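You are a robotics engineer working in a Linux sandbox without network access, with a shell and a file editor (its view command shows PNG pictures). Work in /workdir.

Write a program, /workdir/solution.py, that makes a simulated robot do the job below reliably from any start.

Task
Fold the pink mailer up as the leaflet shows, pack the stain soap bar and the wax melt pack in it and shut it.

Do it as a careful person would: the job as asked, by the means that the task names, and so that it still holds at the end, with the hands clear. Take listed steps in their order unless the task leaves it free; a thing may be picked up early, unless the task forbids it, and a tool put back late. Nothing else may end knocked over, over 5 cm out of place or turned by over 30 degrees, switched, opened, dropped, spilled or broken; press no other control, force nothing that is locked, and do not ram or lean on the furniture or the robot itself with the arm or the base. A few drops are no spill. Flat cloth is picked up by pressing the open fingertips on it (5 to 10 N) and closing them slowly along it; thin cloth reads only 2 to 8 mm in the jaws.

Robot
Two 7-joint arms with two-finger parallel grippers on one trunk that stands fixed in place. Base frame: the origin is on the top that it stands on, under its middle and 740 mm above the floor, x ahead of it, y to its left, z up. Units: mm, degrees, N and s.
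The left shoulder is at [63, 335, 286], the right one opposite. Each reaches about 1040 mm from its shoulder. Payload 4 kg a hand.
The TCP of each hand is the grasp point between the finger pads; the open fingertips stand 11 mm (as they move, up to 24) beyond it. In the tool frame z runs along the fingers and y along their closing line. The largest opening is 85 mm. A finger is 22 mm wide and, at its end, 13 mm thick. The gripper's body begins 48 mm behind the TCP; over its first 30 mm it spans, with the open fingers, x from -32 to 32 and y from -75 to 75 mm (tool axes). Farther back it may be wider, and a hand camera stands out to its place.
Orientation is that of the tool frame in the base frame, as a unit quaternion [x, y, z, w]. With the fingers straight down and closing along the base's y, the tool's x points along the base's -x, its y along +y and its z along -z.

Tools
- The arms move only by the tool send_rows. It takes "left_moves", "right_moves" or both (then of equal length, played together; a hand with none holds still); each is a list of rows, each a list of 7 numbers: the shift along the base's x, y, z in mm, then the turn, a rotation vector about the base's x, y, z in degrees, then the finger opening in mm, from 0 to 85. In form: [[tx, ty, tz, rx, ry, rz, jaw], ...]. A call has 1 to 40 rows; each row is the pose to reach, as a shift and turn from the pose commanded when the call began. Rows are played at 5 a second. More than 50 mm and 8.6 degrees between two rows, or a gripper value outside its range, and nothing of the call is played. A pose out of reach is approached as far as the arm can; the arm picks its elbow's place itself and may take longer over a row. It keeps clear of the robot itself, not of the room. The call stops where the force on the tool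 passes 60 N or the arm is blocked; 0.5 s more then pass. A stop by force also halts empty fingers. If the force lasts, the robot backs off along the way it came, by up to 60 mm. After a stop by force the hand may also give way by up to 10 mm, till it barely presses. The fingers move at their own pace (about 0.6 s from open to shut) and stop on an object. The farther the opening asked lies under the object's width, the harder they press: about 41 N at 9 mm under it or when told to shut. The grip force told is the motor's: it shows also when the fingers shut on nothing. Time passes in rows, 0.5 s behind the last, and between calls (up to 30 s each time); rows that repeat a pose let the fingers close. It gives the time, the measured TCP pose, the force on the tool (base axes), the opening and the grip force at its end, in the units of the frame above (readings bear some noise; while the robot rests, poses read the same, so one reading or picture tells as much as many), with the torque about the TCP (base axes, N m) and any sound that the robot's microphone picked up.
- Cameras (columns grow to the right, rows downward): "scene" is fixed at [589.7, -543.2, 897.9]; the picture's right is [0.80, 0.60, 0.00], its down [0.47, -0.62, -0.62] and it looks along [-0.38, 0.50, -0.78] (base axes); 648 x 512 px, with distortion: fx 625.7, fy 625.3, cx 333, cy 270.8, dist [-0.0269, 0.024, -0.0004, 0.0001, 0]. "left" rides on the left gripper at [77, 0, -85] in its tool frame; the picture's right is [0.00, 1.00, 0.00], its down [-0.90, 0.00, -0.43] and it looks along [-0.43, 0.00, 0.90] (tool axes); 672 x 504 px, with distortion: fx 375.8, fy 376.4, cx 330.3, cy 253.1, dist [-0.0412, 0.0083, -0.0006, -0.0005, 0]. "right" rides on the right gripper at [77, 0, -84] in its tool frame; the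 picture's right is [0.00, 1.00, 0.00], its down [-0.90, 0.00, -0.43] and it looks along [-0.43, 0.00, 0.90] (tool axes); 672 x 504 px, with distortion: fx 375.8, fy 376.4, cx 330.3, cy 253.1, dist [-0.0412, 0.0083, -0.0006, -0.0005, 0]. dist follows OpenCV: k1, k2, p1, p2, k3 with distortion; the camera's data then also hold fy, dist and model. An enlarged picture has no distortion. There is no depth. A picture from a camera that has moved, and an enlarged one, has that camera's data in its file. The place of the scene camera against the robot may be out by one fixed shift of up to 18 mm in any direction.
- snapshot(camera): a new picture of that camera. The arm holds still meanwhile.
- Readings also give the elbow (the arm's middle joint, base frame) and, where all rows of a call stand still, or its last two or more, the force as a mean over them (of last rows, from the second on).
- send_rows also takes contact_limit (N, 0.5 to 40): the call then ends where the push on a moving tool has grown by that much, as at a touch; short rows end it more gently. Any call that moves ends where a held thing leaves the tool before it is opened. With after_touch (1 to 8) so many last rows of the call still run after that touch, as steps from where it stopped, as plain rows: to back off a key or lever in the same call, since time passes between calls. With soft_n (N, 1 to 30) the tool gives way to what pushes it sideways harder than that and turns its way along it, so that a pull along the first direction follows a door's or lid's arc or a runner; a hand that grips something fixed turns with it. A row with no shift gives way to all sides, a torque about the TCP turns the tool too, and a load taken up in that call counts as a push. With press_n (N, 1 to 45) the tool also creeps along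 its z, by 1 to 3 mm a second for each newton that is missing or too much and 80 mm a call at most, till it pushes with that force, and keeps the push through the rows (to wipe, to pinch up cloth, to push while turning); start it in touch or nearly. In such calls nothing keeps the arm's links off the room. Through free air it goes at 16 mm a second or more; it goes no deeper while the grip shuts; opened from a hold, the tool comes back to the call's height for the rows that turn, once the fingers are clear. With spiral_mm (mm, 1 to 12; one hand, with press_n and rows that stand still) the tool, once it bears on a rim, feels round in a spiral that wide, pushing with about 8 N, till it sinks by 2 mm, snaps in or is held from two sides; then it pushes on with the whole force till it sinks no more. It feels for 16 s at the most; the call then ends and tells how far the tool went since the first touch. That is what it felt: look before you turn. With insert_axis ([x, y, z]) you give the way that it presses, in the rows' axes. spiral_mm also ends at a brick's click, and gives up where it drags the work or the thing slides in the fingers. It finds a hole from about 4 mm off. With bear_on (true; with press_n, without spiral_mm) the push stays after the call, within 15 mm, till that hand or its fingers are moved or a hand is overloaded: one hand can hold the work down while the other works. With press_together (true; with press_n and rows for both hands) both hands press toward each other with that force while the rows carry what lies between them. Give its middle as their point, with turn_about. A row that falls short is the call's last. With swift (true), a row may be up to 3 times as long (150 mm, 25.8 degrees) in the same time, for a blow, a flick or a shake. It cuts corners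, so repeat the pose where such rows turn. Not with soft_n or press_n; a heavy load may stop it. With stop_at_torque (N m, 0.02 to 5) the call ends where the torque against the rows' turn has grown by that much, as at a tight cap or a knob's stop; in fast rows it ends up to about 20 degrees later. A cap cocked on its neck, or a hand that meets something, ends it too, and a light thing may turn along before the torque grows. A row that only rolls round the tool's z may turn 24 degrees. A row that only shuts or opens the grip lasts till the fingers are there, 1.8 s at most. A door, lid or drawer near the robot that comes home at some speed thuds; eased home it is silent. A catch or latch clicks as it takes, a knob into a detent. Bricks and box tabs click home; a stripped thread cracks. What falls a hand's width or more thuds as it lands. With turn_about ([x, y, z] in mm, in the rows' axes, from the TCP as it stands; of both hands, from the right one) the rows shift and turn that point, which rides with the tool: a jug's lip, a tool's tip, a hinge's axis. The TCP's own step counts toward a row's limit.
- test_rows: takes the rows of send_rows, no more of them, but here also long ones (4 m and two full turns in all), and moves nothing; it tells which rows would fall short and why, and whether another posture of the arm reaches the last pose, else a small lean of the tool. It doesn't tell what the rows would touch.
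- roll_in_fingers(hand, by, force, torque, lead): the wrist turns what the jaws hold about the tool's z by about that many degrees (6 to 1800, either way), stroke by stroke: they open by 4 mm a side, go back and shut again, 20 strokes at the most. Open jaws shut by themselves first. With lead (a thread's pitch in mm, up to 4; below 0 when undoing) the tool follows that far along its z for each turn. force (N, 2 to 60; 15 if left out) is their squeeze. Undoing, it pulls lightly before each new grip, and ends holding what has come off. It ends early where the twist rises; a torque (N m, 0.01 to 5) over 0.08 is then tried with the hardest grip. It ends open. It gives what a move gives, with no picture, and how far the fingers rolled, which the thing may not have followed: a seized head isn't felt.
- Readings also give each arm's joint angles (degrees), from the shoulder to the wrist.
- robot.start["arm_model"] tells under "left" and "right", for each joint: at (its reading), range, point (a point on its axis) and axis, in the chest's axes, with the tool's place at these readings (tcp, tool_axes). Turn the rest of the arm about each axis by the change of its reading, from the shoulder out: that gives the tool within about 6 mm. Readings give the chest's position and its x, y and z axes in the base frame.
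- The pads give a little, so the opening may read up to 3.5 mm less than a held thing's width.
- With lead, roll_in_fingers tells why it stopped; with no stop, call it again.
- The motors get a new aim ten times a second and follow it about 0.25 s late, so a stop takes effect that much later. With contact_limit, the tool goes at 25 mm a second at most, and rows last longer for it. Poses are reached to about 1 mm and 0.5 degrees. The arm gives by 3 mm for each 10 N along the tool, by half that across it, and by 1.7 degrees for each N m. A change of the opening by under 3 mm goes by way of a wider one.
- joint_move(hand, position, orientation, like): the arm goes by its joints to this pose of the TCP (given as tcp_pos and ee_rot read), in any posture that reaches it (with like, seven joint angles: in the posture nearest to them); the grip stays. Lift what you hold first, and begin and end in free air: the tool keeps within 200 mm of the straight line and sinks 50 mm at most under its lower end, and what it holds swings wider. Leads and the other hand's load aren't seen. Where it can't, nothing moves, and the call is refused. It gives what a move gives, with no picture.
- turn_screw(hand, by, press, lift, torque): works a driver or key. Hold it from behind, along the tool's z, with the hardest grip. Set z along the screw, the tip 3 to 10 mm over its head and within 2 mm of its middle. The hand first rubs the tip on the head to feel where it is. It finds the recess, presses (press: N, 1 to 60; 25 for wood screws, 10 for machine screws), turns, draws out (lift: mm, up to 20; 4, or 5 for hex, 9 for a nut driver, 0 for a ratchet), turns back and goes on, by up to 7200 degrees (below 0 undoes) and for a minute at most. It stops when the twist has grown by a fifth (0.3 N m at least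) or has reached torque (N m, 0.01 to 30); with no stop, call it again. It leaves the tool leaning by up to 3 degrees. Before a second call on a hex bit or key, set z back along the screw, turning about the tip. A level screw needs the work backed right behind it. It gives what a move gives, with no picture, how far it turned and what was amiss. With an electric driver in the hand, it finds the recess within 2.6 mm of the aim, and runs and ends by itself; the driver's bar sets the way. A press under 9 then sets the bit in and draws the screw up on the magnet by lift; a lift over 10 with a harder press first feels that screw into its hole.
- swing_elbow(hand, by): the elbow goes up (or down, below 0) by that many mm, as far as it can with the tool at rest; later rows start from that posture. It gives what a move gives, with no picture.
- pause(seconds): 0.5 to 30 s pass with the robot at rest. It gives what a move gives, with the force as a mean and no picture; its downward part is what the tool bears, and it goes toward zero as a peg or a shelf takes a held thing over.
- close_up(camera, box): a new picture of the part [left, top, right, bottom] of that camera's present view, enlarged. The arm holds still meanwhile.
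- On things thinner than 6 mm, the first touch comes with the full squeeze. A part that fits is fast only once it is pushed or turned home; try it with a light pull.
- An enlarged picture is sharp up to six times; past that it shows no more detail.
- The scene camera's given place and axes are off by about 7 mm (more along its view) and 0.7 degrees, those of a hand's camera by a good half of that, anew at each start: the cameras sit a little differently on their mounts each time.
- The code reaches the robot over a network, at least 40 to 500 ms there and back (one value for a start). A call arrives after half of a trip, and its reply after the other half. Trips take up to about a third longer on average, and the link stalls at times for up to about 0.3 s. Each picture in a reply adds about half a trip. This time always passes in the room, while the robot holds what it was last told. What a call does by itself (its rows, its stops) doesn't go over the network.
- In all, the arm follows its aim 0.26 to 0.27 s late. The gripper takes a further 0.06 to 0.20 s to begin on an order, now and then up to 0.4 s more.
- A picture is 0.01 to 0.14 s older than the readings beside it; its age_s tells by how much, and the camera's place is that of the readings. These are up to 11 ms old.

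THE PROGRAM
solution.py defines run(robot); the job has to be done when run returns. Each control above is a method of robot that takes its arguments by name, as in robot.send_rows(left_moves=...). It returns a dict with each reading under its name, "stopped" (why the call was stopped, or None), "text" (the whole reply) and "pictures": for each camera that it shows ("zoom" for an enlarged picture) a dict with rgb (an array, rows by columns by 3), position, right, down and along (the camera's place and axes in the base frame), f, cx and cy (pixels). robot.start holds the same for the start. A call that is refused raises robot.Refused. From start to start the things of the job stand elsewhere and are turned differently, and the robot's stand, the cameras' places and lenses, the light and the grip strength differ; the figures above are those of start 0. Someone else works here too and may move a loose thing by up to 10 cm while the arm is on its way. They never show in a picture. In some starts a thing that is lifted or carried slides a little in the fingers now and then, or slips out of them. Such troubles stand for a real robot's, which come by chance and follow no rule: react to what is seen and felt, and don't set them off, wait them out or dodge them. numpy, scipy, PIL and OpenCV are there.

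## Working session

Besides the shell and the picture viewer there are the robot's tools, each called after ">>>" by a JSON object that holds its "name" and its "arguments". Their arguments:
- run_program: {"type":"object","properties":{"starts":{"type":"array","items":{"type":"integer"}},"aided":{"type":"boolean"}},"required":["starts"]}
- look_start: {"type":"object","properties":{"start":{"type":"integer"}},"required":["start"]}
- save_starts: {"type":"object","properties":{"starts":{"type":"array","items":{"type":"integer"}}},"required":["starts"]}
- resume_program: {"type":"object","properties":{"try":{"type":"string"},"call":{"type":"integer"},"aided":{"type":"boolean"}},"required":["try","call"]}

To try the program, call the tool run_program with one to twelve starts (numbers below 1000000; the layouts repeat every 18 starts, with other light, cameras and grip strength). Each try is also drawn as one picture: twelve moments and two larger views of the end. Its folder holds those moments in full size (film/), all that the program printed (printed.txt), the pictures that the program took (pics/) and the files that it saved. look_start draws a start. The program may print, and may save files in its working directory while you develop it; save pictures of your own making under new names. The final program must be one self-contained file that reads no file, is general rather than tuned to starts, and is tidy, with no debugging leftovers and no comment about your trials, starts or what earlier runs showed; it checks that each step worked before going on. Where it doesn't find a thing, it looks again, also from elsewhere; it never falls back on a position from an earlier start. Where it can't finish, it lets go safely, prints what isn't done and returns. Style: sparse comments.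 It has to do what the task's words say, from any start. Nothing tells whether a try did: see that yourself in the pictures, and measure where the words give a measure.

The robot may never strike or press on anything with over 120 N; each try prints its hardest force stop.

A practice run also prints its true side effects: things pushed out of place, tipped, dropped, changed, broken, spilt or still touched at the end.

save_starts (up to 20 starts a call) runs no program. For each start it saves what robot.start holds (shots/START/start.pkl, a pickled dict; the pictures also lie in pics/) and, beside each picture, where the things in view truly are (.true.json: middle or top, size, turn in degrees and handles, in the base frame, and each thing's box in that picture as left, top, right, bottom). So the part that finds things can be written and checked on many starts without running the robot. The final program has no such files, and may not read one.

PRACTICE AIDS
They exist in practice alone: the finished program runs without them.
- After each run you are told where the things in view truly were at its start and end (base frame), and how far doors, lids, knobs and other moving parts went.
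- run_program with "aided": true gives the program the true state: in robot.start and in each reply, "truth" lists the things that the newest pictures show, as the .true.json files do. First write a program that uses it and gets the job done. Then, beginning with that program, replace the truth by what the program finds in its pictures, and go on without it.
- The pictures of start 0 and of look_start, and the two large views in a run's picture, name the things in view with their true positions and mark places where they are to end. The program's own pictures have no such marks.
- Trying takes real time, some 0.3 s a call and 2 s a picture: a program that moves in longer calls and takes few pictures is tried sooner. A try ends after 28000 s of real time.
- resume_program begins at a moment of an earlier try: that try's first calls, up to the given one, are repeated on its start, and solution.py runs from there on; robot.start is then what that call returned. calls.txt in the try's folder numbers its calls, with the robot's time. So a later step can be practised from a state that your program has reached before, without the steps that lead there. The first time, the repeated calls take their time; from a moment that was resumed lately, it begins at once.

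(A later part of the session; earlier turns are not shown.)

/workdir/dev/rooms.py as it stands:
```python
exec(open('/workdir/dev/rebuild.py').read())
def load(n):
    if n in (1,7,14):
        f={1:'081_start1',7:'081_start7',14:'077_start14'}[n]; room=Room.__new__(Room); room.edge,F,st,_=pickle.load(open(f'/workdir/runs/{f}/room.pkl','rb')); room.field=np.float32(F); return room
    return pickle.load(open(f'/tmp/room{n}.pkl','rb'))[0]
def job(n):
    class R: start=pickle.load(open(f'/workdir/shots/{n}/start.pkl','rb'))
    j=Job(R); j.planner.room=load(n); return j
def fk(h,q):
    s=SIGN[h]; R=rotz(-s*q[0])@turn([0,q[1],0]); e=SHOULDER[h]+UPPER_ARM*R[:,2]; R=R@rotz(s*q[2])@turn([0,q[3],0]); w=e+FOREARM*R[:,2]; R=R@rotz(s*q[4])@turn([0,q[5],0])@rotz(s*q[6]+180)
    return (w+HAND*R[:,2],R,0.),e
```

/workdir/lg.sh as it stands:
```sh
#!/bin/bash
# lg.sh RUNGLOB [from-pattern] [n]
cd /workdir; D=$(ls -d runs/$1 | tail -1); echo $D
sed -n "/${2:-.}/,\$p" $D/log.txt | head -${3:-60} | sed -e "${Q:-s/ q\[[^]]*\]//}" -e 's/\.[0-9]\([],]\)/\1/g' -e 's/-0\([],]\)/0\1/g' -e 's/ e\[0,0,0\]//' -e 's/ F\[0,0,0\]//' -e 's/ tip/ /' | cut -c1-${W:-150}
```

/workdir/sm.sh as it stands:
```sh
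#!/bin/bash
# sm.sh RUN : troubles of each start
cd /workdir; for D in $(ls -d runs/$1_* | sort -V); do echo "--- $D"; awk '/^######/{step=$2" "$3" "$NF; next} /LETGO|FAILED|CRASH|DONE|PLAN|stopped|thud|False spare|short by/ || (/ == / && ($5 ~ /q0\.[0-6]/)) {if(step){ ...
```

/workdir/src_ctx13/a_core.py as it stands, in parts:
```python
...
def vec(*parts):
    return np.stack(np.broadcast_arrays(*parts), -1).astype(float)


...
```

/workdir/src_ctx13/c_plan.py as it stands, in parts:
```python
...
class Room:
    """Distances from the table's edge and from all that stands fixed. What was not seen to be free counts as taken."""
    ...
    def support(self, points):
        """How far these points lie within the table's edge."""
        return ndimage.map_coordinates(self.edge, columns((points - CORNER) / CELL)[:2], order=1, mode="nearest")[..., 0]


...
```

>>> {"name": "run_program", "arguments": {"starts": [3,1,17,0,11,12], "aided": true}}

```text
start 3: the program ran to its end; ended at 319 s after 185 calls; force stops 0; side effects: gift box on the floor; picture: runs/084_start3/film.png
truly, at the start (base frame, mm): pink mailer middle [207.0, 242.0, 2.0], turned 71.0 degrees; stain soap bar middle [213.0, 535.0, 10.0], turned 166.0 degrees; pink mailer inside top [203.0, 243.0, 3.0], turned 71.0 degrees; wax melt pack middle [90.0, -93.0, 10.0], turned -126.0 degrees; pink mailer left front ear middle [253.0, 98.0, 2.0], turned to -0.0 degrees (shut 90.0, open 0.0); pink mailer front wall middle [293.0, 213.0, 2.0], turned to 0.0 degrees (shut 90.0, open 0.0); pink mailer left wall top middle [155.0, 85.0, 2.0], turned to 0.0 degrees (shut 90.0, open 0.0); pink mailer left outer wall middle [166.0, 118.0, 2.0], turned to -0.0 degrees (shut 90.0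, open 0.0); pink mailer left inner wall middle [144.0, 53.0, 2.0], turned to 0.0 degrees (shut 90.0, open 0.0); pink mailer right front ear middle [330.0, 328.0, 2.0], turned to -0.0 degrees (shut 90.0, open 0.0); pink mailer left back ear middle [84.0, 155.0, 2.0], turned to 0.0 degrees (shut 90.0, open 0.0); pink mailer right inner wall middle [271.0, 430.0, 2.0], turned to 0.0 degrees (shut 90.0, open 0.0); pink mailer back wall middle [121.0, 270.0, 2.0], turned to -0.0 degrees (shut 90.0, open 0.0); pink mailer right back ear middle [161.0, 385.0, 2.0], turned to 0.0 degrees (shut 90.0, open 0.0); pink mailer right lid wing middle [72.0, 403.0, 2.0], turned to 0.0 degrees (shut 90.0, open 0.0); pink mailer right wall top middle [260.0, 398.0, 2.0], turned to 0.0 degrees (shut 90.0, open 0.0)
truly, at the end (base frame, mm): pink mailer middle [252.0, -154.0, -687.0], turned 113.0 degrees; stain soap bar middle [213.0, 535.0, 10.0], turned 166.0 degrees; pink mailer inside top [249.0, -156.0, -689.0], turned 113.0 degrees; wax melt pack middle [36.0, -95.0, 10.0], turned -132.0 degrees
truly, parts that move: pink mailer left front ear turns from 90 (shut) to 0 (open) degrees: -0 at the start, -8.2 to 1.2 on the way, 1.2 at the end; pink mailer front wall turns from 90 (shut) to 0 (open) degrees: 0 at the start, -1.9 to 141 on the way, 74.4 at the end; pink mailer left wall top turns from 90 (shut) to 0 (open) degrees: 0 at the start, 0 to 0 on the way, 0 at the end; pink mailer left outer wall turns from 90 (shut) to 0 (open) degrees: -0 at the start, -2.3 to 0.1 on the way, -0.3 at the end; pink mailer left inner wall turns from 90 (shut) to 0 (open) degrees: 0 at the start, 0 to 0 on the way, 0 at the end; pink mailer right front ear turns from 90 (shut) to 0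 (open) degrees: -0 at the start, -8.2 to 1.2 on the way, 1.2 at the end; pink mailer left back ear turns from 90 (shut) to 0 (open) degrees: 0 at the start, 0 to 1.1 on the way, 1.1 at the end; pink mailer right inner wall turns from 90 (shut) to 0 (open) degrees: 0 at the start, 0 to 0 on the way, -0 at the end
Not done from raising the front and the back wall on: the pink mailer was not recognised.

start 1: the program ran to its end; ended at 1043 s after 537 calls; force stops 1, the hardest at 65 N; side effects: none; picture: runs/084_start1/film.png
truly, at the start (base frame, mm): pink mailer middle [183.0, -58.0, 2.0], turned -138.0 degrees; stain soap bar middle [220.0, -491.0, 10.0], turned 170.0 degrees; pink mailer inside top [185.0, -61.0, 3.0], turned -138.0 degrees; wax melt pack middle [11.0, 214.0, 10.0], turned -128.0 degrees; leaflet middle [537.0, -120.0, 133.0], turned -95.0 degrees; pink mailer tuck flap middle [359.0, -256.0, 2.0], turned to -0.0 degrees (shut 90.0, open 0.0); pink mailer left back ear middle [333.0, -44.0, 2.0], turned to 0.0 degrees (shut 90.0, open 0.0); pink mailer left lid wing middle [385.0, -119.0, 2.0], turned to 0.0 degrees (shut 90.0, open 0.0); pink mailer left wall top middle [306.0, 52.0, 2.0], turned to 0.0 degrees (shut 90.0, open 0.0); pink mailer left outer wall middle [280.0, 29.0, 2.0], turned to -0.0 degrees (shut 90.0, open 0.0); pink mailer left inner wall middle [332.0, 75.0, 2.0], turned to 0.0 degrees (shut 90.0, open 0.0); pink mailer back wall middle [243.0, -126.0, 2.0], turned to -0.0 degrees (shut 90.0, open 0.0); pink mailer lid middle [302.0, -192.0, 2.0], turned to -0.0 degrees (shut 90.0, open 0.0); pink mailer right lid wing middle [220.0, -266.0, 2.0], turned to 0.0 degrees (shut 90.0, open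 0.0); pink mailer left front ear middle [214.0, 89.0, 2.0], turned to -0.0 degrees (shut 90.0, open 0.0); pink mailer front wall middle [123.0, 10.0, 2.0], turned to 0.0 degrees (shut 90.0, open 0.0)
truly, at the end (base frame, mm): pink mailer middle [298.0, 203.0, 2.0], turned 77.0 degrees; stain soap bar middle [220.0, -491.0, 10.0], turned 170.0 degrees; pink mailer inside top [294.0, 204.0, 3.0], turned 77.0 degrees; wax melt pack middle [90.0, 485.0, 10.0], turned 78.0 degrees; pink mailer right wall top middle [319.0, 296.0, 64.0], turned to 91.9 degrees (shut 90.0, open 0.0); pink mailer left lid wing middle [205.0, 112.0, 122.0], turned to 0.3 degrees (shut 90.0, open 0.0); pink mailer right lid wing middle [255.0, 327.0, 122.0], turned to 0.1 degrees (shut 90.0, open 0.0); pink mailer right front ear middle [354.0, 288.0, 34.0], turned to 89.5 degrees (shut 90.0, open 0.0); pink mailer right outer wall middle [320.0, 299.0, 33.0], turned to 89.5 degrees (shut 90.0, open 0.0); pink mailer right inner wall middle [319.0, 292.0, 33.0], turned to 87.5 degrees (shut 90.0, open 0.0); pink mailer left wall top middle [277.0, 111.0, 66.0], turned to 74.5 degrees (shut 90.0, open 0.0); pink mailer tuck flap middle [222.0, 221.0, 206.0], turned to 0.1 degrees (shut 90.0, open 0.0); pink mailer right back ear middle [285.0, 304.0, 34.0], turned to 89.5 degrees (shut 90.0, open 0.0); pink mailer lid middle [230.0, 219.0, 121.0], turned to -0.0 degrees (shut 90.0, open 0.0); pink mailer left inner wall middle [277.0, 114.0, 35.0], turned to 104.6 degrees (shut 90.0, open 0.0); pink mailer front wall middle [358.0, 189.0, 33.0], turned to 84.7 degrees (shut 90.0, open 0.0)
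truly, parts that move: pink mailer tuck flap turns from 90 (shut) to 0 (open) degrees: -0 at the start, -0 to 0.1 on the way, 0.1 at the end; pink mailer left back ear turns from 90 (shut) to 0 (open) degrees: 0 at the start, -9.4 to 171.4 on the way, 89.5 at the end; pink mailer left lid wing turns from 90 (shut) to 0 (open) degrees: 0 at the start, 0 to 0.5 on the way, 0.3 at the end; pink mailer left wall top turns from 90 (shut) to 0 (open) degrees: 0 at the start, -3.7 to 97.3 on the way, 74.5 at the end; pink mailer left outer wall turns from 90 (shut) to 0 (open) degrees: -0 at the start, -0.9 to 90.1 on the way, 89.7 at the end; pink mailer left inner wall turns from 90 (shut) to 0 (open) degrees: 0 at the start, 0 to 111.3 on the way, 104.6 at the end; pink mailer back wall turns from 90 (shut) to 0 (open) degrees: -0 at the start, -0 to 141.8 on the way, 84.7 at the end; pink mailer lid turns from 90 (shut) to 0 (open) degrees: -0 at the start, -2.1 to 6 on the way, -0 at the end
Not done from rolling the side walls on: the tabs of a side did not click home.

start 17: the program ran to its end; ended at 1299 s after 617 calls; force stops 0; side effects: none; picture: runs/084_start17/film.png
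truly, at the start (base frame, mm): pink mailer middle [56.0, -164.0, 2.0], turned -89.0 degrees; stain soap bar middle [229.0, -372.0, 10.0], turned 148.0 degrees; pink mailer inside top [60.0, -164.0, 3.0], turned -89.0 degrees; wax melt pack middle [190.0, 110.0, 10.0], turned 89.0 degrees; leaflet middle [528.0, -122.0, 133.0], turned -97.0 degrees; pink mailer tuck flap middle [321.0, -158.0, 2.0], turned to -0.0 degrees (shut 90.0, open 0.0); pink mailer left lid wing middle [234.0, -50.0, 2.0], turned to 0.0 degrees (shut 90.0, open 0.0)
truly, at the end (base frame, mm): pink mailer left wall top middle [287.0, -1.0, 64.0], turned to 93.4 degrees (shut 90.0, open 0.0); pink mailer right wall top middle [282.0, 189.0, 64.0], turned to 93.5 degrees (shut 90.0, open 0.0); pink mailer right front ear middle [315.0, 190.0, 32.0], turned to 89.5 degrees (shut 90.0, open 0.0); pink mailer left outer wall middle [287.0, -5.0, 33.0], turned to 89.6 degrees (shut 90.0, open 0.0); pink mailer left front ear middle [320.0, 0.0, 32.0], turned to 89.5 degrees (shut 90.0, open 0.0); pink mailer right outer wall middle [282.0, 192.0, 33.0], turned to 89.6 degrees (shut 90.0, open 0.0); pink mailer left lid wing middle [287.0, 7.0, 39.0], turned to 89.0 degrees (shut 90.0, open 0.0); pink mailer right lid wing middle [282.0, 181.0, 39.0], turned to 89.0 degrees (shut 90.0, open 0.0); pink mailer left inner wall middle [287.0, 3.0, 33.0], turned to 85.9 degrees (shut 90.0, open 0.0); pink mailer right inner wall middle [282.0, 185.0, 33.0], turned to 85.8 degrees (shut 90.0, open 0.0); leaflet middle [528.0, -122.0, 133.0], turned -97.0 degrees; pink mailer lid middle [284.0, 94.0, 62.0], turned to 91.1 degrees (shut 90.0, open 0.0); pink mailer front wall middle [344.0, 96.0,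 33.0], turned to 89.1 degrees (shut 90.0, open 0.0); pink mailer tuck flap middle [341.0, 96.0, 32.0], turned to 88.5 degrees (shut 90.0, open 0.0); pink mailer back wall middle [226.0, 92.0, 33.0], turned to 91.2 degrees (shut 90.0, open 0.0); pen pot middle [580.0, 400.0, 49.0], turned -82.0 degrees
truly, parts that move: pink mailer tuck flap turns from 90 (shut) to 0 (open) degrees: -0 at the start, -0 to 114 on the way, 88.5 at the end; pink mailer left lid wing turns from 90 (shut) to 0 (open) degrees: 0 at the start, 0 to 104.2 on the way, 89 at the end; pink mailer right lid wing turns from 90 (shut) to 0 (open) degrees: 0 at the start, -1.2 to 103.7 on the way, 89 at the end; pink mailer lid turns from 90 (shut) to 0 (open) degrees: -0 at the start, -16.9 to 91.1 on the way, 91.1 at the end; pink mailer back wall turns from 90 (shut) to 0 (open) degrees: -0 at the start, -0 to 142.2 on the way, 91.2 at the end; pink mailer left back ear turns from 90 (shut) to 0 (open) degrees: 0 at the start, -10.1 to 132.8 on the way, 89.5 at the end; pink mailer left outer wall turns from 90 (shut) to 0 (open) degrees: -0 at the start, -1.2 to 90.5 on the way, 89.6 at the end; pink mailer right back ear turns from 90 (shut) to 0 (open) degrees: 0 at the start, -10.1 to 172 on the way, 89.5 at the end
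DONE 617 1297 cpu 282

start 0: the program ran to its end; ended at 284 s after 170 calls; force stops 0; side effects: none; picture: runs/084_start0/film.png
truly, at the start (base frame, mm): pink mailer middle [222.0, -108.0, 2.0], turned 119.0 degrees; stain soap bar middle [91.0, 199.0, 10.0], turned 8.0 degrees; pink mailer inside top [218.0, -110.0, 3.0], turned 119.0 degrees; wax melt pack middle [199.0, -401.0, 10.0], turned 131.0 degrees; pink mailer left front ear middle [358.0, -171.0, 2.0], turned to -0.0 degrees (shut 90.0, open 0.0); pink mailer front wall middle [301.0, -65.0, 2.0], turned to 0.0 degrees (shut 90.0, open 0.0); pink mailer left inner wall middle [318.0, -283.0, 2.0], turned to 0.0 degrees (shut 90.0, open 0.0); pink mailer right front ear middle [241.0, 41.0, 2.0], turned to -0.0 degrees (shut 90.0, open 0.0); pink mailer left outer wall middle [284.0, -222.0, 2.0], turned to -0.0 degrees (shut 90.0, open 0.0); pink mailer left wall top middle [301.0, -253.0, 2.0], turned to 0.0 degrees (shut 90.0, open 0.0)
truly, at the end (base frame, mm): pink mailer middle [553.0, 172.0, -675.0], turned 80.0 degrees; stain soap bar middle [91.0, 199.0, 10.0], turned 8.0 degrees; pink mailer inside top [557.0, 172.0, -675.0], turned 80.0 degrees; wax melt pack middle [199.0, -401.0, 10.0], turned 131.0 degrees
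truly, parts that move: pink mailer left front ear turns from 90 (shut) to 0 (open) degrees: -0 at the start, -0 to -0 on the way, -0 at the end; pink mailer front wall turns from 90 (shut) to 0 (open) degrees: 0 at the start, -0.2 to 113.5 on the way, 9.9 at the end; pink mailer left inner wall turns from 90 (shut) to 0 (open) degrees: 0 at the start, 0 to 0 on the way, -0 at the end; pink mailer right front ear turns from 90 (shut) to 0 (open) degrees: -0 at the start, -0 to -0 on the way, 0 at the end; pink mailer left outer wall turns from 90 (shut) to 0 (open) degrees: -0 at the start, -0.8 to 0.9 on the way, -0.8 at the end; pink mailer left wall top turns from 90 (shut) to 0 (open) degrees: 0 at the start, 0 to 0 on the way, -0 at the end; pink mailer right outer wall turns from 90 (shut) to 0 (open) degrees: -0 at the start, -0.9 to 0.3 on the way, -0.9 at the end; pink mailer back wall turns from 90 (shut) to 0 (open) degrees: -0 at the start, -2 to 125.2 on the way, 99.3 at the end
Not done from raising the front and the back wall on: the pink mailer was not recognised.

start 11: the program ran to its end; ended at 857 s after 499 calls; force stops 0; side effects: none; picture: runs/084_start11/film.png
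truly, at the start (base frame, mm): pink mailer middle [505.0, 193.0, 2.0], turned 56.0 degrees; stain soap bar middle [678.0, 457.0, 10.0], turned 158.0 degrees; pink mailer inside top [502.0, 195.0, 3.0], turned 56.0 degrees; wax melt pack middle [310.0, -65.0, 10.0], turned 175.0 degrees; leaflet middle [300.0, 555.0, 133.0], turned 42.0 degrees; pink mailer left inner wall middle [393.0, 28.0, 2.0], turned to 0.0 degrees (shut 90.0, open 0.0); pink mailer left wall top middle [412.0, 56.0, 2.0], turned to 0.0 degrees (shut 90.0, open 0.0); pink mailer left outer wall middle [432.0, 85.0, 2.0], turned to -0.0 degrees (shut 90.0, open 0.0); pink mailer right lid wing middle [419.0, 385.0, 2.0], turned to 0.0 degrees (shut 90.0, open 0.0); pink mailer left front ear middle [511.0, 42.0, 2.0], turned to -0.0 degrees (shut 90.0, open 0.0); pink mailer left back ear middle [363.0, 143.0, 2.0], turned to 0.0 degrees (shut 90.0, open 0.0); pink mailer right back ear middle [500.0, 343.0, 2.0], turned to 0.0 degrees (shut 90.0, open 0.0); pink mailer lid middle [357.0, 294.0, 2.0], turned to -0.0 degrees (shut 90.0, open 0.0); pink mailer tuck flap middle [286.0, 342.0, 2.0], turned to -0.0 degrees (shut 90.0, open 0.0); pink mailer right wall top middle [598.0, 329.0, 2.0], turned to 0.0 degrees (shut 90.0, open 0.0); pink mailer right inner wall middle [617.0, 357.0, 2.0], turned to 0.0 degrees (shut 90.0, open 0.0)
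truly, at the end (base frame, mm): stain soap bar middle [294.0, 42.0, 13.0], turned 4.0 degrees; wax melt pack middle [300.0, -29.0, 13.0], turned -177.0 degrees; pink mailer left wall top middle [298.0, -93.0, 64.0], turned to 92.6 degrees (shut 90.0, open 0.0); pink mailer right wall top middle [289.0, 98.0, 64.0], turned to 93.4 degrees (shut 90.0, open 0.0); pink mailer right front ear middle [324.0, 99.0, 34.0], turned to 89.5 degrees (shut 90.0, open 0.0); pink mailer left front ear middle [333.0, -91.0, 34.0], turned to 89.5 degrees (shut 90.0, open 0.0); pink mailer left outer wall middle [298.0, -96.0, 33.0], turned to 89.6 degrees (shut 90.0, open 0.0); pink mailer left lid wing middle [297.0, -85.0, 39.0], turned to 89.0 degrees (shut 90.0, open 0.0); pink mailer right outer wall middle [289.0, 101.0, 33.0], turned to 89.6 degrees (shut 90.0, open 0.0); pink mailer left inner wall middle [298.0, -89.0, 33.0], turned to 86.7 degrees (shut 90.0, open 0.0); pink mailer right lid wing middle [289.0, 90.0, 39.0], turned to 89.0 degrees (shut 90.0, open 0.0); pink mailer right inner wall middle [289.0, 94.0, 33.0], turned to 86.0 degrees (shut 90.0, open 0.0); pink mailer lid middle [293.0, 2.0, 62.0], turned to 91.1 degrees (shut 90.0, open 0.0); pink mailer front wall middle [355.0, 5.0, 33.0], turned to 85.0 degrees (shut 90.0, open 0.0); pink mailer tuck flap middle [350.0, 5.0, 32.0], turned to 88.4 degrees (shut 90.0, open 0.0); pink mailer back wall middle [235.0, 0.0, 33.0], turned to 91.2 degrees (shut 90.0, open 0.0)
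truly, parts that move: pink mailer left inner wall turns from 90 (shut) to 0 (open) degrees: 0 at the start, -16.2 to 108.9 on the way, 86.7 at the end; pink mailer left wall top turns from 90 (shut) to 0 (open) degrees: 0 at the start, -3.8 to 92.7 on the way, 92.6 at the end; pink mailer left outer wall turns from 90 (shut) to 0 (open) degrees: -0 at the start, -0.3 to 90.5 on the way, 89.6 at the end; pink mailer right lid wing turns from 90 (shut) to 0 (open) degrees: 0 at the start, 0 to 104 on the way, 89 at the end; pink mailer left front ear turns from 90 (shut) to 0 (open) degrees: -0 at the start, -8.1 to 172 on the way, 89.5 at the end; pink mailer left back ear turns from 90 (shut) to 0 (open) degrees: 0 at the start, -11.3 to 172 on the way, 89.5 at the end; pink mailer right back ear turns from 90 (shut) to 0 (open) degrees: 0 at the start, -11.3 to 132.1 on the way, 89.5 at the end; pink mailer lid turns from 90 (shut) to 0 (open) degrees: -0 at the start, -16.4 to 91.1 on the way, 91.1 at the end
DONE 499 856 cpu 155

start 12: the program ran to its end; ended at 703 s after 420 calls; force stops 0; side effects: gift box on the floor; picture: runs/084_start12/film.png
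truly, at the start (base frame, mm): pink mailer middle [192.0, -179.0, 2.0], turned 73.0 degrees; stain soap bar middle [110.0, 158.0, 10.0], turned 162.0 degrees; pink mailer inside top [189.0, -178.0, 3.0], turned 73.0 degrees; wax melt pack middle [33.0, -548.0, 10.0], turned 13.0 degrees; pink mailer right front ear middle [312.0, -89.0, 2.0], turned to -0.0 degrees (shut 90.0, open 0.0); pink mailer right wall top middle [239.0, -21.0, 2.0], turned to 0.0 degrees (shut 90.0, open 0.0); pink mailer right inner wall middle [249.0, 12.0, 2.0], turned to 0.0 degrees (shut 90.0, open 0.0); pink mailer right outer wall middle [230.0, -55.0, 2.0], turned to -0.0 degrees (shut 90.0, open 0.0); pink mailer front wall middle [279.0, -205.0, 2.0], turned to 0.0 degrees (shut 90.0, open 0.0); pink mailer right back ear middle [142.0, -38.0, 2.0], turned to 0.0 degrees (shut 90.0, open 0.0); pink mailer back wall middle [106.0, -153.0, 2.0], turned to -0.0 degrees (shut 90.0, open 0.0); pink mailer left front ear middle [243.0, -321.0, 2.0], turned to -0.0 degrees (shut 90.0, open 0.0); pink mailer right lid wing middle [51.0, -22.0, 2.0], turned to 0.0 degrees (shut 90.0, open 0.0); pink mailer left outer wall middle [155.0, -304.0, 2.0], turned to -0.0 degrees (shut 90.0, open 0.0); pink mailer lid middle [20.0, -128.0, 2.0], turned to -0.0 degrees (shut 90.0, open 0.0); pink mailer left wall top middle [146.0, -337.0, 2.0], turned to 0.0 degrees (shut 90.0, open 0.0)
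truly, at the end (base frame, mm): pink mailer middle [633.0, 179.0, -669.0], turned -127.0 degrees; stain soap bar middle [277.0, 43.0, 10.0], turned 180.0 degrees; pink mailer inside top [634.0, 179.0, -674.0], turned -127.0 degrees; wax melt pack middle [33.0, -548.0, 10.0], turned 13.0 degrees
truly, parts that move: pink mailer right front ear turns from 90 (shut) to 0 (open) degrees: -0 at the start, -7.7 to 134.1 on the way, 89.5 at the end; pink mailer right wall top turns from 90 (shut) to 0 (open) degrees: 0 at the start, -4 to 96.1 on the way, 87.9 at the end; pink mailer right inner wall turns from 90 (shut) to 0 (open) degrees: 0 at the start, 0 to 110.1 on the way, 91.5 at the end; pink mailer right outer wall turns from 90 (shut) to 0 (open) degrees: -0 at the start, -0.1 to 90.4 on the way, 89.6 at the end; pink mailer front wall turns from 90 (shut) to 0 (open) degrees: 0 at the start, -0.7 to 141.8 on the way, 89.4 at the end; pink mailer right back ear turns from 90 (shut) to 0 (open) degrees: 0 at the start, -12 to 130.9 on the way, 89.5 at the end; pink mailer back wall turns from 90 (shut) to 0 (open) degrees: -0 at the start, -1.9 to 143.3 on the way, 89.6 at the end; pink mailer left front ear turns from 90 (shut) to 0 (open) degrees: -0 at the start, -7.7 to 172 on the way, 89.5 at the end
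Not done from packing the goods on: the pink mailer was not recognised.
```

```bash
cd /workdir; N=20 ./sm.sh 084
```

```text
--- runs/084_start0
PLAN cpu 52 59 {fold: (300, 0, 90, 0), tilt: (418, 70, 90, 1), shut: (284, 12, 91, 21)}
raise_back  113
  == #140 pink 418,101,91 q0.41 s3.0 err29.4,30.4 1.1 tilt61 B=83/125
  == #143 pink 418,103,91 q0.39 s2.9 err31.8,30.3 1.2 tilt61 B=83/125
  == #146 pink 418,103,91 q0.41 s2.9 err31.9,30.3 1.2 tilt61 B=83/125
  == #149 pink 418,103,91 q0.42 s2.8 err31.7,30.2 1.2 tilt61 B=83/125
LETGO 149 the pink mailer was not recognised 
  == #156 pink 442,64,101 q0.22 s1.8 err-13.5,38.8 7.2 tilt81 B=46/99
  == #159 pink 451,63,101 q0.21 s1.9 err-15.2,29.5 6.6 tilt81 B=44/99
   SOUND 160 heard: thud
  == #163 pink 382,469,91 q0.00 s8.0 err262.7,219.5 11.2 tilt149 B=75
  == #166 pink 382,469,91 q0.00 s8.0 err262.7,219.5 11.2 tilt149 B=75
FAILED the pink mailer was not recognised
LETGO 166 the pink mailer was not recognised run, steps, fold, fold, look
--- runs/084_start1
PLAN cpu 48 64 {fold: (294, 218, 77, 656), tilt: (309, 173, 109, 28), shut: (285, 138, 86, 303)}
clear wax 80
    stopped in row 2 (left hand): the held thing left the tool; the commanded pose is now the measured one
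square_walls  177
    right hand out of reach, approached as far as the arm can: row 2 (row 2: the arm would meet the other arm; short by 6.0 mm and 0.0 degrees)
LETGO 209 the right hand was stopped (out of reach) square_walls, overbend_back, move, require
square_walls  216
    stopped in row 5 (left hand): the force on the tool passed its limit at 65 N (the readings are from after the stop); the commanded pose is now the measured one
LETGO 242 the left hand was stopped (stopped in row 5 (left hand): the force on the tool passed its limit at 6 square_walls, hold_strip, bear, move, require
second_side right 390
LETGO 455 the tabs of a side did not click home second_side, lock_side, require
second_side right 462
LETGO 491 the tabs of a side did not click home second_side, lock_side, require
second_side right 498
LETGO 526 the tabs of a side did not click home second_side, lock_side, require
FAILED the tabs of a side did not click home
LETGO 533 the tabs of a side did not click home fold, fold, fold, logged, second_side, lock_side, require
--- runs/084_start3
PLAN cpu 52 61 {fold: (300, 0, 90, 0), tilt: (418, -70, 90, 2), shut: (284, 12, 91, 21)}
clear wax 80
    "stopped in row 8 (left hand): the force on the tool changed by as much as was asked; the commanded pose now lies on the rows line, as far along as the tool got"
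LETGO 91 the left hand was stopped (stopped in row 8 (left hand): the force on the tool changed by as much as clear, park, pick, move, require
square_walls  159
   SOUND 165 heard: thud, thud
LETGO 165 the mailer was lost on its way square_walls, bring, require
  == #172 pink 138,-96,101 q0.00 s8.0 err98.2,81.9 -12.0 tilt60 F=152 B=65
  == #175 pink 51,-385,90 q0.00 s8.0 err-134,275.0 -23.5 tilt60 F=81 B=64
  == #178 pink 51,-385,90 q0.00 s8.0 err-134,275.0 -23.5 tilt60 F=81 B=64
  == #181 pink 51,-385,90 q0.00 s8.0 err-134,275.0 -23.5 tilt60 F=81 B=64
FAILED the pink mailer was not recognised
LETGO 181 the pink mailer was not recognised square_walls, bring, require, run, steps, fold, fold, look
--- runs/084_start11
PLAN cpu 50 62 {fold: (295, 22, 89, 1), tilt: (421, 64, 89, 2), shut: (294, 22, 93, 22)}
raise_back  116
    right hand out of reach, approached as far as the arm can: row 2 (row 2: the arm would meet the other arm; short by 11.0 mm and 0.0 degrees)
    right hand out of reach, approached as far as the arm can: row 1 (row 1: the arm would meet the other arm; short by 8.0 mm and 0.0 degrees)
LETGO 118 the right hand did not get to its place (out of reach) raise_back, bring, take, pinch_wall, travel, travel, make_way, travel, require
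    right hand out of reach, approached as far as the arm can: row 3 (row 3: the arm would meet the other arm; short by 16.0 mm and 0.0 degrees)
pack stain 363
  == #385 green 296,38,177 q0.67 s0.5 err-1.6,-0.1 -0.2 tilt0 
pack wax 385
  == #410 purple 295,-28,180 q0.51 s0.6 err4.2,1.0 0.9 tilt0 
shut  465
DONE
--- runs/084_start12
PLAN cpu 36 64 {fold: (293, 0, 90, 0), tilt: (367, 114, 100, 6), shut: (284, 11, 91, 22)}
pack stain 369
  == #385 pink 78,6,82 q0.00 s8.0  
  == #388 pink 263,475,91 q0.00 s8.0  
  == #391 pink 263,475,91 q0.00 s8.0  
  == #394 pink 263,475,91 q0.00 s8.0  
LETGO 394 the pink mailer was not recognised pack, look
    "stopped in row 21 (left hand): the force on the tool changed by as much as was asked; the commanded pose now lies on the rows line, as far along as the tool got"
  == #402 pink 263,475,91 q0.00 s8.0  
  == #405 pink 263,475,91 q0.00 s8.0  
  == #413 pink 23,381,105 q0.00 s8.0 err205.9,-609.2 52.3 tilt100 
  == #416 pink 23,381,105 q0.00 s8.0 err205.9,-609.2 52.3 tilt100 
FAILED the pink mailer was not recognised
LETGO 416 the pink mailer was not recognised pack, look, run, steps, handle, handle, look
--- runs/084_start17
PLAN cpu 48 66 {fold: (293, 216, 78, 819), tilt: (312, 174, 111, 10), shut: (283, 90, 91, 29)}
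raise_front  99
LETGO 177 the mailer could not be put where its front wall is in reach raise_front
pack stain 483
  == #507 green 275,58,542 q0.51 s0.6 err10.9,0.1 0.0 tilt0 
shut  584
DONE
```

```bash
cd /workdir && Q="s/XX//" W=200 ./lg.sh 084_start0 "raise_back" 40; Q="s/XX//" W=200 ./lg.sh 084_start3 "raise_back" 60 | tail -32;  Q="s/XX//" W=200 ./lg.sh 084_start12 "pack stain" 24
```

```text
runs/084_start0
###### raise_back [] 113
#114 t223 r [-164,-106,151] e[0,1,0] F[0,1,0] w0.0 q[12,17,-11,114,4,50,3] 
#115 t226 l [28,-73,16] w70.3 q[62,40,3,108,-3,32,4] 
#116 t228 l [29,-59,13] e[0,0,3] F[0,0,6] w2.8 q[64,39,3,109,-3,32,2] F=90
  == #119 pink [222,-108,118] q0.99 s0.6 err[0,0] 0.1 tilt0 F=91/90
#120 t232 l [29,-59,9] e[0,0,-1] F[-1,0,0] w2.8 q[24,44,-7,99,8,38,54] F=92
  == #123 pink [418,68,90] q0.99 s0.6 err[-1,0] 0.1 tilt2 
#124 t237 r [-108,62,75] F[0,1,0] w0.0 q[37,26,-16,126,45,18,31] 
   elbow r t239 [49, 24, 0, 127, 24, 14, 51] 
#126 t241 r [-57,94,15] w0.0 q[90,41,38,134,45,-13,60] 
#127 t242 r [-56,94,6] e[0,0,8] F[-3,2,20] w0.0 q[91,43,39,134,43,-16,60] B=-2
#128 t243 r [-56,94,6] e[0,0,8] F[-3,2,22] w0.0 q[91,43,39,134,43,-16,60] 
#129 t244 r [-56,94,6] e[2,-1,0] F[0,-2,21] w0.0 q[92,44,40,135,42,-17,61] 
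#130 t248 l [21,-19,131] e[-1,-1,8] F[0,-2,15] w3.2 q[30,21,-11,113,6,46,45] F=0 B=91
#131 t249 r [-16,64,19] e[0,3,-9] w0.0 q[90,40,37,133,45,-12,60] 
#132 t250 r [-37,122,40] F[0,0,1] w0.0 q[96,35,46,144,43,-18,66] 
   route r True spare 18 18 34 rows 6 top 174 cpu 0.5
   route r True spare 18 18 34 rows 6 top 174 cpu 0.5
#133 t253 r [-37,122,144] e[0,1,0] w0.0 q[76,8,16,136,38,18,74] 
   elbow r t254 [62, 9, 0, 136, 45, 20, 67] 
#135 t255 r [-41,136,145] F[-1,0,0] w0.0 q[48,9,-12,132,26,26,88] 
#136 t257 r [-71,174,149] w0.0 q[29,14,-19,120,6,47,115] 
#137 t263 l [29,-28,10] w2.7 q[21,44,-12,99,14,38,49] F=29 L=3 B=125
  == #140 pink [418,101,91] q0.41 s3.0 err[29,30] 1.1 tilt61 B=83/125
  == #143 pink [418,103,91] q0.39 s2.9 err[31,30] 1.2 tilt61 B=83/125
  == #146 pink [418,103,91] q0.41 s2.9 err[31,30] 1.2 tilt61 B=83/125
  == #149 pink [418,103,91] q0.42 s2.8 err[31,30] 1.2 tilt61 B=83/125
LETGO 149 the pink mailer was not recognised []
#150 t269 l [17,-16,9] e[0,-1,0] F[0,-1,0] w23.3 q[21,44,-12,99,14,38,49] F=24 B=122
#151 t271 l [20,2,96] F[0,-1,0] w23.3 q[19,36,-15,95,12,51,51] F=10 B=99
#152 t272 r [-169,206,148] w0.0 q[29,14,-19,120,6,47,115] 
#153 t273 r [-169,206,188] F[0,0,1] w0.0 q[28,10,-20,116,4,55,117] 
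  == #156 pink [442,64,101] q0.22 s1.8 err[-13,38] 7.2 tilt81 B=46/99
  == #159 pink [451,63,101] q0.21 s1.9 err[-15,29] 6.6 tilt81 B=44/99
   SOUND 160 heard: thud
#160 t278 l [-177,65,279] e[0,0,-1] w0.0 q[30,30,-17,69,9,83,38] 
  == #163 pink [382,469,91] q0.00 s8.0 err[262,219] 11.2 tilt149 B=75
  == #166 pink [382,469,91] q0.00 s8.0 err[262,219] 11.2 tilt149 B=75
FAILED the pink mailer was not recognised
LETGO 166 the pink mailer was not recognised ['run', 'steps', 'fold', 'fold', 'look']
#149 t276 l [55,97,7] e[-3,-1,0] F[0,0,20] w0.0 q[82,40,27,134,12,-14,94] 
#150 t279 r [-21,-18,131] e[0,-2,8] F[-4,-8,18] w3.1 q[5,27,-46,112,26,51,25] F=-1 B=92
#151 t280 l [15,65,17] e[1,4,-11] w0.0 q[83,38,27,133,13,-10,94] 
#152 t282 l [36,121,40] e[1,1,0] w0.0 q[85,32,31,143,14,-13,96] 
   route l True spare 18 18 34 rows 6 top 174 cpu 0.7
   route l True spare 18 18 34 rows 6 top 174 cpu 0.6
#153 t285 l [37,119,146] e[1,0,1] F[1,0,0] w0.0 q[97,10,41,136,19,15,96] 
   elbow l t288 [65, 9, 4, 135, 42, 19, 71] 
#155 t290 l [85,165,153] e[0,0,3] w0.0 q[27,14,-18,118,6,49,120] 
#156 t296 r [-27,-59,13] e[2,-11,3] F[3,-14,1] w3.1 q[4,51,-40,98,44,47,24] F=90 B=55
  == #159 pink [429,-71,90] q0.97 s1.0 err[1,0] -0.3 tilt1 B=55/55
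###### square_walls [] 159
#160 t299 l [240,83,163] e[-1,0,0] F[0,-1,0] w0.0 q[16,13,-16,117,4,50,135] 
   elbow l t300 [28, 12, -1, 118, 0, 50, 140] 
#162 t301 l [241,83,162] w0.0 q[28,12,-1,118,0,50,140] 
   SOUND 165 heard: thud, thud
#165 t305 r [74,-142,14] e[-2,-5,4] w0.0 q[20,45,-39,111,45,40,3] 
LETGO 165 the mailer was lost on its way ['square_walls', 'bring', 'require']
#166 t306 l [260,-213,163] F[0,-1,0] w0.0 q[28,12,-1,118,0,50,140] 
#167 t308 l [260,-215,202] F[0,-1,1] w0.0 q[28,9,-2,113,0,58,140] 
#168 t309 r [71,-148,18] e[-1,-4,3] w0.0 q[20,45,-39,110,45,41,3] 
#169 t311 r [71,-146,98] e[-2,-4,2] w0.0 q[14,37,-47,106,36,51,11] 
  == #172 pink [138,-96,101] q0.00 s8.0 err[98,81] -12.0 tilt60 F=152 B=65
  == #175 pink [51,-385,90] q0.00 s8.0 err[-134,275] -23.5 tilt60 F=81 B=64
  == #178 pink [51,-385,90] q0.00 s8.0 err[-134,275] -23.5 tilt60 F=81 B=64
  == #181 pink [51,-385,90] q0.00 s8.0 err[-134,275] -23.5 tilt60 F=81 B=64
FAILED the pink mailer was not recognised
LETGO 181 the pink mailer was not recognised ['square_walls', 'bring', 'require', 'run', 'steps', 'fold', 'fold', 'look']
#182 t316 l [261,-216,202] w0.0 q[27,9,-2,113,0,58,140] 
#183 t317 l [260,-216,244] e[0,-1,1] F[0,0,1] w0.0 q[27,6,-2,108,0,66,140] 
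#184 t318 r [68,-151,101] e[-2,-4,2] w0.0 q[14,37,-46,106,36,51,10] 
#185 t319 r [71,-152,141] e[0,-5,2] F[-1,0,0] w0.0 q[13,33,-49,103,32,57,14] 
runs/084_start12
###### pack stain soap bar 369
   route l True spare 44 18 41 rows 12 top 216 cpu 0.3
#370 t646 l [140,46,203] e[1,0,0] w78.6 q[39,6,-22,121,14,62,18] 
   elbow l t648 [52, 5, -8, 122, 13, 62, 20] 
#372 t650 l [182,284,203] e[0,2,0] F[0,0,1] w78.6 q[87,4,-28,126,2,71,-3] 
   elbow l t652 [108, 3, -6, 126, 1, 71, 0] 
#374 t654 l [183,281,72] e[0,-1,1] w78.6 q[110,23,-4,138,2,39,-2] 
  == #375 green [-2,193,246] q0.98 s0.5 err[0,0] 0.1 tilt0 
#376 t655 l [183,283,56] w78.6 q[111,26,-4,139,3,34,-3] 
#377 t657 l [182,283,16] w78.6 q[112,34,-2,141,3,25,-3] 
#378 t659 l [184,282,9] w50.2 q[112,34,-2,141,3,25,-3] 
#379 t660 l [184,282,45] F[0,1,-2] w50.2 q[112,27,-3,140,2,33,-3] 
   route l True spare 42 15 43 rows 18 top 226 cpu 0.4
#380 t664 l [151,156,206] e[0,1,0] w50.2 q[84,3,13,123,1,71,-20] 
   elbow l t666 [70, 3, -1, 123, 2, 71, -21] 
#382 t668 l [69,-244,105] F[1,0,-1] w50.2 q[52,35,11,100,-16,66,-34] 
  == #385 pink [78,6,82] q0.00 s8.0  
  == #388 pink [263,475,91] q0.00 s8.0  
  == #391 pink [263,475,91] q0.00 s8.0  
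  == #394 pink [263,475,91] q0.00 s8.0  
LETGO 394 the pink mailer was not recognised ['pack', 'look']
#395 t678 l [69,-244,15] e[0,0,14] w50.2 q[50,44,10,103,-20,54,-29] 
    ["stopped in row 21 (left hand): the force on the tool changed by as much as was asked; the commanded pose now lies on the row's line, as far along as the tool got"]
#396 t679 l [68,-243,20] w70.5 q[51,44,10,103,-19,54,-30] 
```

View /workdir/runs/084_start12/film.png

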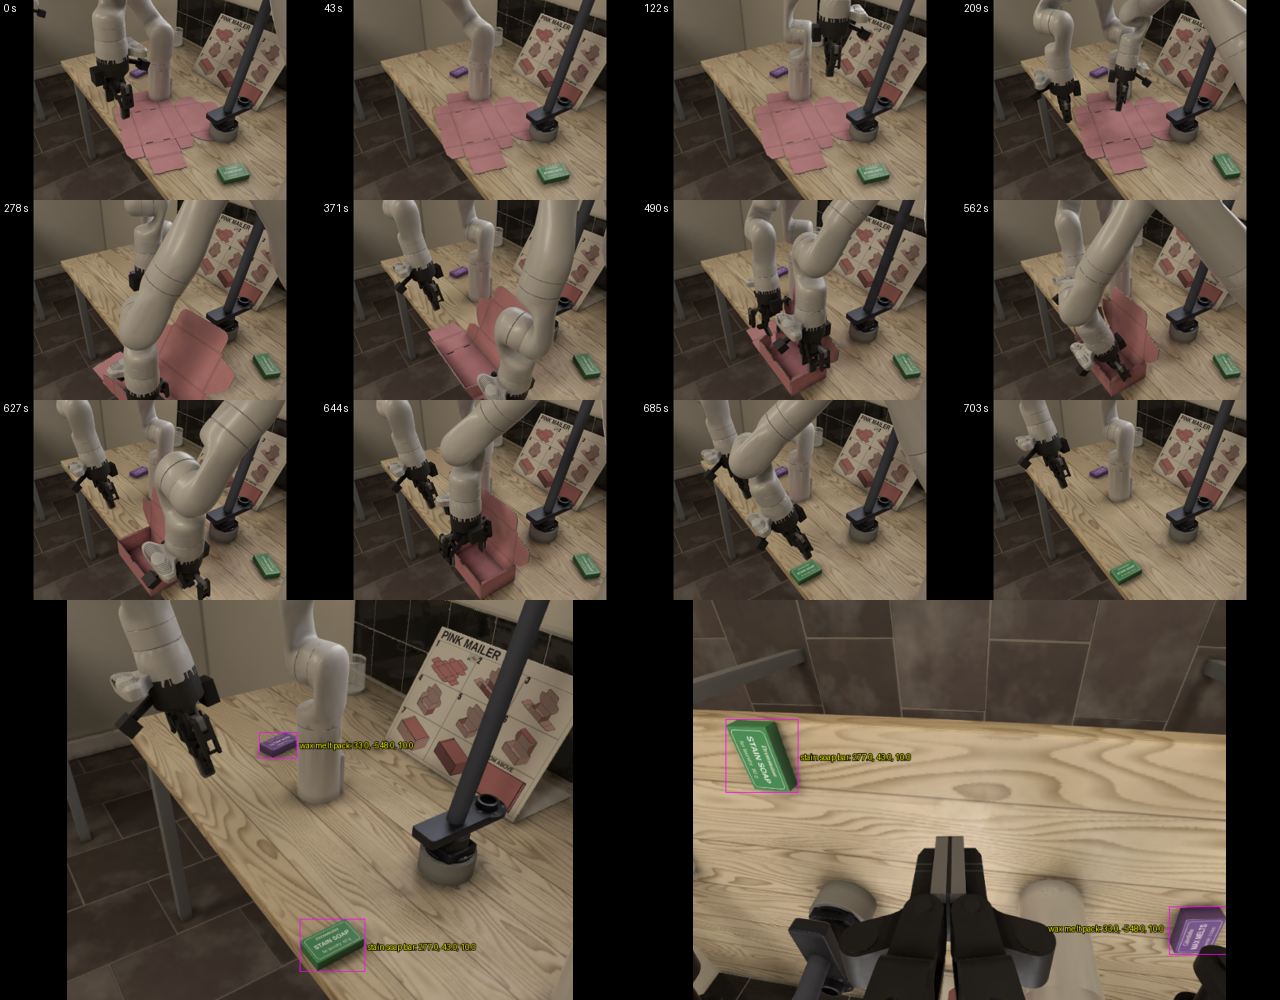

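```bash
cd /workdir && ls runs/084_start12 | tr '\n' ' ' | cut -c1-1500; ls runs/084_start12/pics | tail -30 | tr '\n' ' '; sed -n 365,385p runs/084_start12/calls.txt | cut -c1-200
```

```text
bad_385.pkl bad_388.pkl bad_391.pkl bad_394.pkl bad_402.pkl bad_405.pkl bad_413.pkl bad_416.pkl calls.txt film film.png fit_084_green.jpg fit_084_pink.jpg fit_084_purple.jpg fit_090_green.jpg fit_102_green.jpg fit_110_pink.jpg fit_117_pink.jpg fit_129_pink.jpg fit_136_pink.jpg fit_140_pink.jpg fit_154_pink.jpg fit_161_pink.jpg fit_169_pink.jpg fit_173_pink.jpg fit_187_pink.jpg fit_199_pink.jpg fit_210_pink.jpg fit_224_pink.jpg fit_233_pink.jpg fit_255_pink.jpg fit_261_pink.jpg fit_284_pink.jpg fit_301_pink.jpg fit_331_pink.jpg fit_352_pink.jpg fit_357_pink.jpg fit_361_pink.jpg fit_366_pink.jpg fit_369_pink.jpg fit_375_green.jpg fit_385_pink.jpg fit_388_pink.jpg fit_391_pink.jpg fit_394_pink.jpg fit_402_pink.jpg fit_405_pink.jpg fit_413_pink.jpg fit_416_pink.jpg log.txt pics printed.txt room.pkl solution.py state_084.pkl state_102.pkl state_129.pkl state_154.pkl state_187.pkl state_199.pkl state_224.pkl state_284.pkl state_352.pkl state_369.pkl 
428_left.json 428_left.png 429_right.json 429_right.png 430_scene.json 430_scene.png 436_left.json 436_left.png 437_right.json 437_right.png 438_scene.json 438_scene.png 439_left.json 439_left.png 440_right.json 440_right.png 441_scene.json 441_scene.png 447_left.json 447_left.png 448_right.json 448_right.png 449_scene.json 449_scene.png 450_left.json 450_left.png 451_right.json 451_right.png 452_scene.json 452_scene.png 365 642.4 s snapshot
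366 642.5 s snapshot
367 643.3 s snapshot
368 643.4 s snapshot
369 643.5 s snapshot
370 646.3 s send_rows
371 648.0 s joint_move
372 650.5 s send_rows
373 652.4 s joint_move
374 653.6 s send_rows
375 653.6 s snapshot
376 654.7 s send_rows
377 656.9 s send_rows
378 658.8 s send_rows
379 659.8 s send_rows
380 664.0 s send_rows
381 665.7 s joint_move
382 668.5 s send_rows
383 668.6 s snapshot
384 668.7 s snapshot
385 668.9 s snapshot
```

```bash
cd /workdir && cat dev/rebuild.py | head -30; cat > dev/r12.py <<'EOF'
exec(open('/workdir/dev/rooms.py').read())
def loadrun(run):
    room=Room.__new__(Room); room.edge,F,st,_=pickle.load(open(f'/workdir/runs/{run}/room.pkl','rb')); room.field=np.float32(F); return room
for run in ('084_start12','084_start0','084_start3','084_start11','084_start1','084_start17'):
    r=loadrun(run); xs=np.arange(200,900,2.)
    print(run,[int(xs[(r.support(vec(xs,y,0))>0)].max(initial=0)) for y in (-200,-100,0,100,200)])
EOF
python3 dev/r12.py; python3 - <<'EOF'
from PIL import Image
import glob
fs=['/workdir/runs/084_start12/fit_369_pink.jpg','/workdir/runs/084_start12/fit_385_pink.jpg']
ims=[Image.open(f) for f in fs]
W=Image.new('RGB',(ims[0].width,sum(i.height for i in ims))); y=0
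for i in ims: W.paste(i,(0,y)); y+=i.height
W.resize((1260,630)).save('/tmp/a.png')
EOF
```

```text
"""Rebuilds a Job offline from a run's room.pkl and state_NNN.pkl."""
import sys, os, pickle, glob
_src=open('/workdir/solution.py').read(); os.makedirs('/tmp/re',exist_ok=True); os.chdir('/tmp/re'); exec(_src)
def rebuild(run, call):
    D=glob.glob(f'/workdir/runs/{run}')[0]
    class R: start=pickle.load(open('/workdir/shots/9/start.pkl','rb'))
    j=Job(R); room=Room.__new__(Room); room.edge,f,_,_=pickle.load(open(D+'/room.pkl','rb')); room.field=np.float32(f); j.planner.room=room
    d=pickle.load(open(f'{D}/state_{call:03d}.pkl','rb')); j.stations,j.swept=d['stations'],d['swept']
    for t,s in zip(j.planner.things,d['states']): t.state=s
    j.arms.state=dict(j.arms.state)
    for h in HANDS: put(j,h,d['aim'][h])
    return j
def put(j,h,pose):
    j.arms.aim[h]=pose; j.arms.state.update({h+'_tcp_pos':pose[0],h+'_ee_rot':Rotation.from_matrix(pose[1]).as_quat(),h+'_grip_width':pose[2],h+'_joint angles':posture(h,pose),h+'_elbow':upright_elbow(h,pose)})
084_start12 [336, 336, 336, 336, 336]
084_start0 [396, 396, 396, 396, 396]
084_start3 [396, 396, 396, 384, 384]
084_start11 [358, 456, 556, 646, 744]
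084_start1 [708, 720, 720, 720, 720]
084_start17 [720, 720, 708, 708, 708]
```

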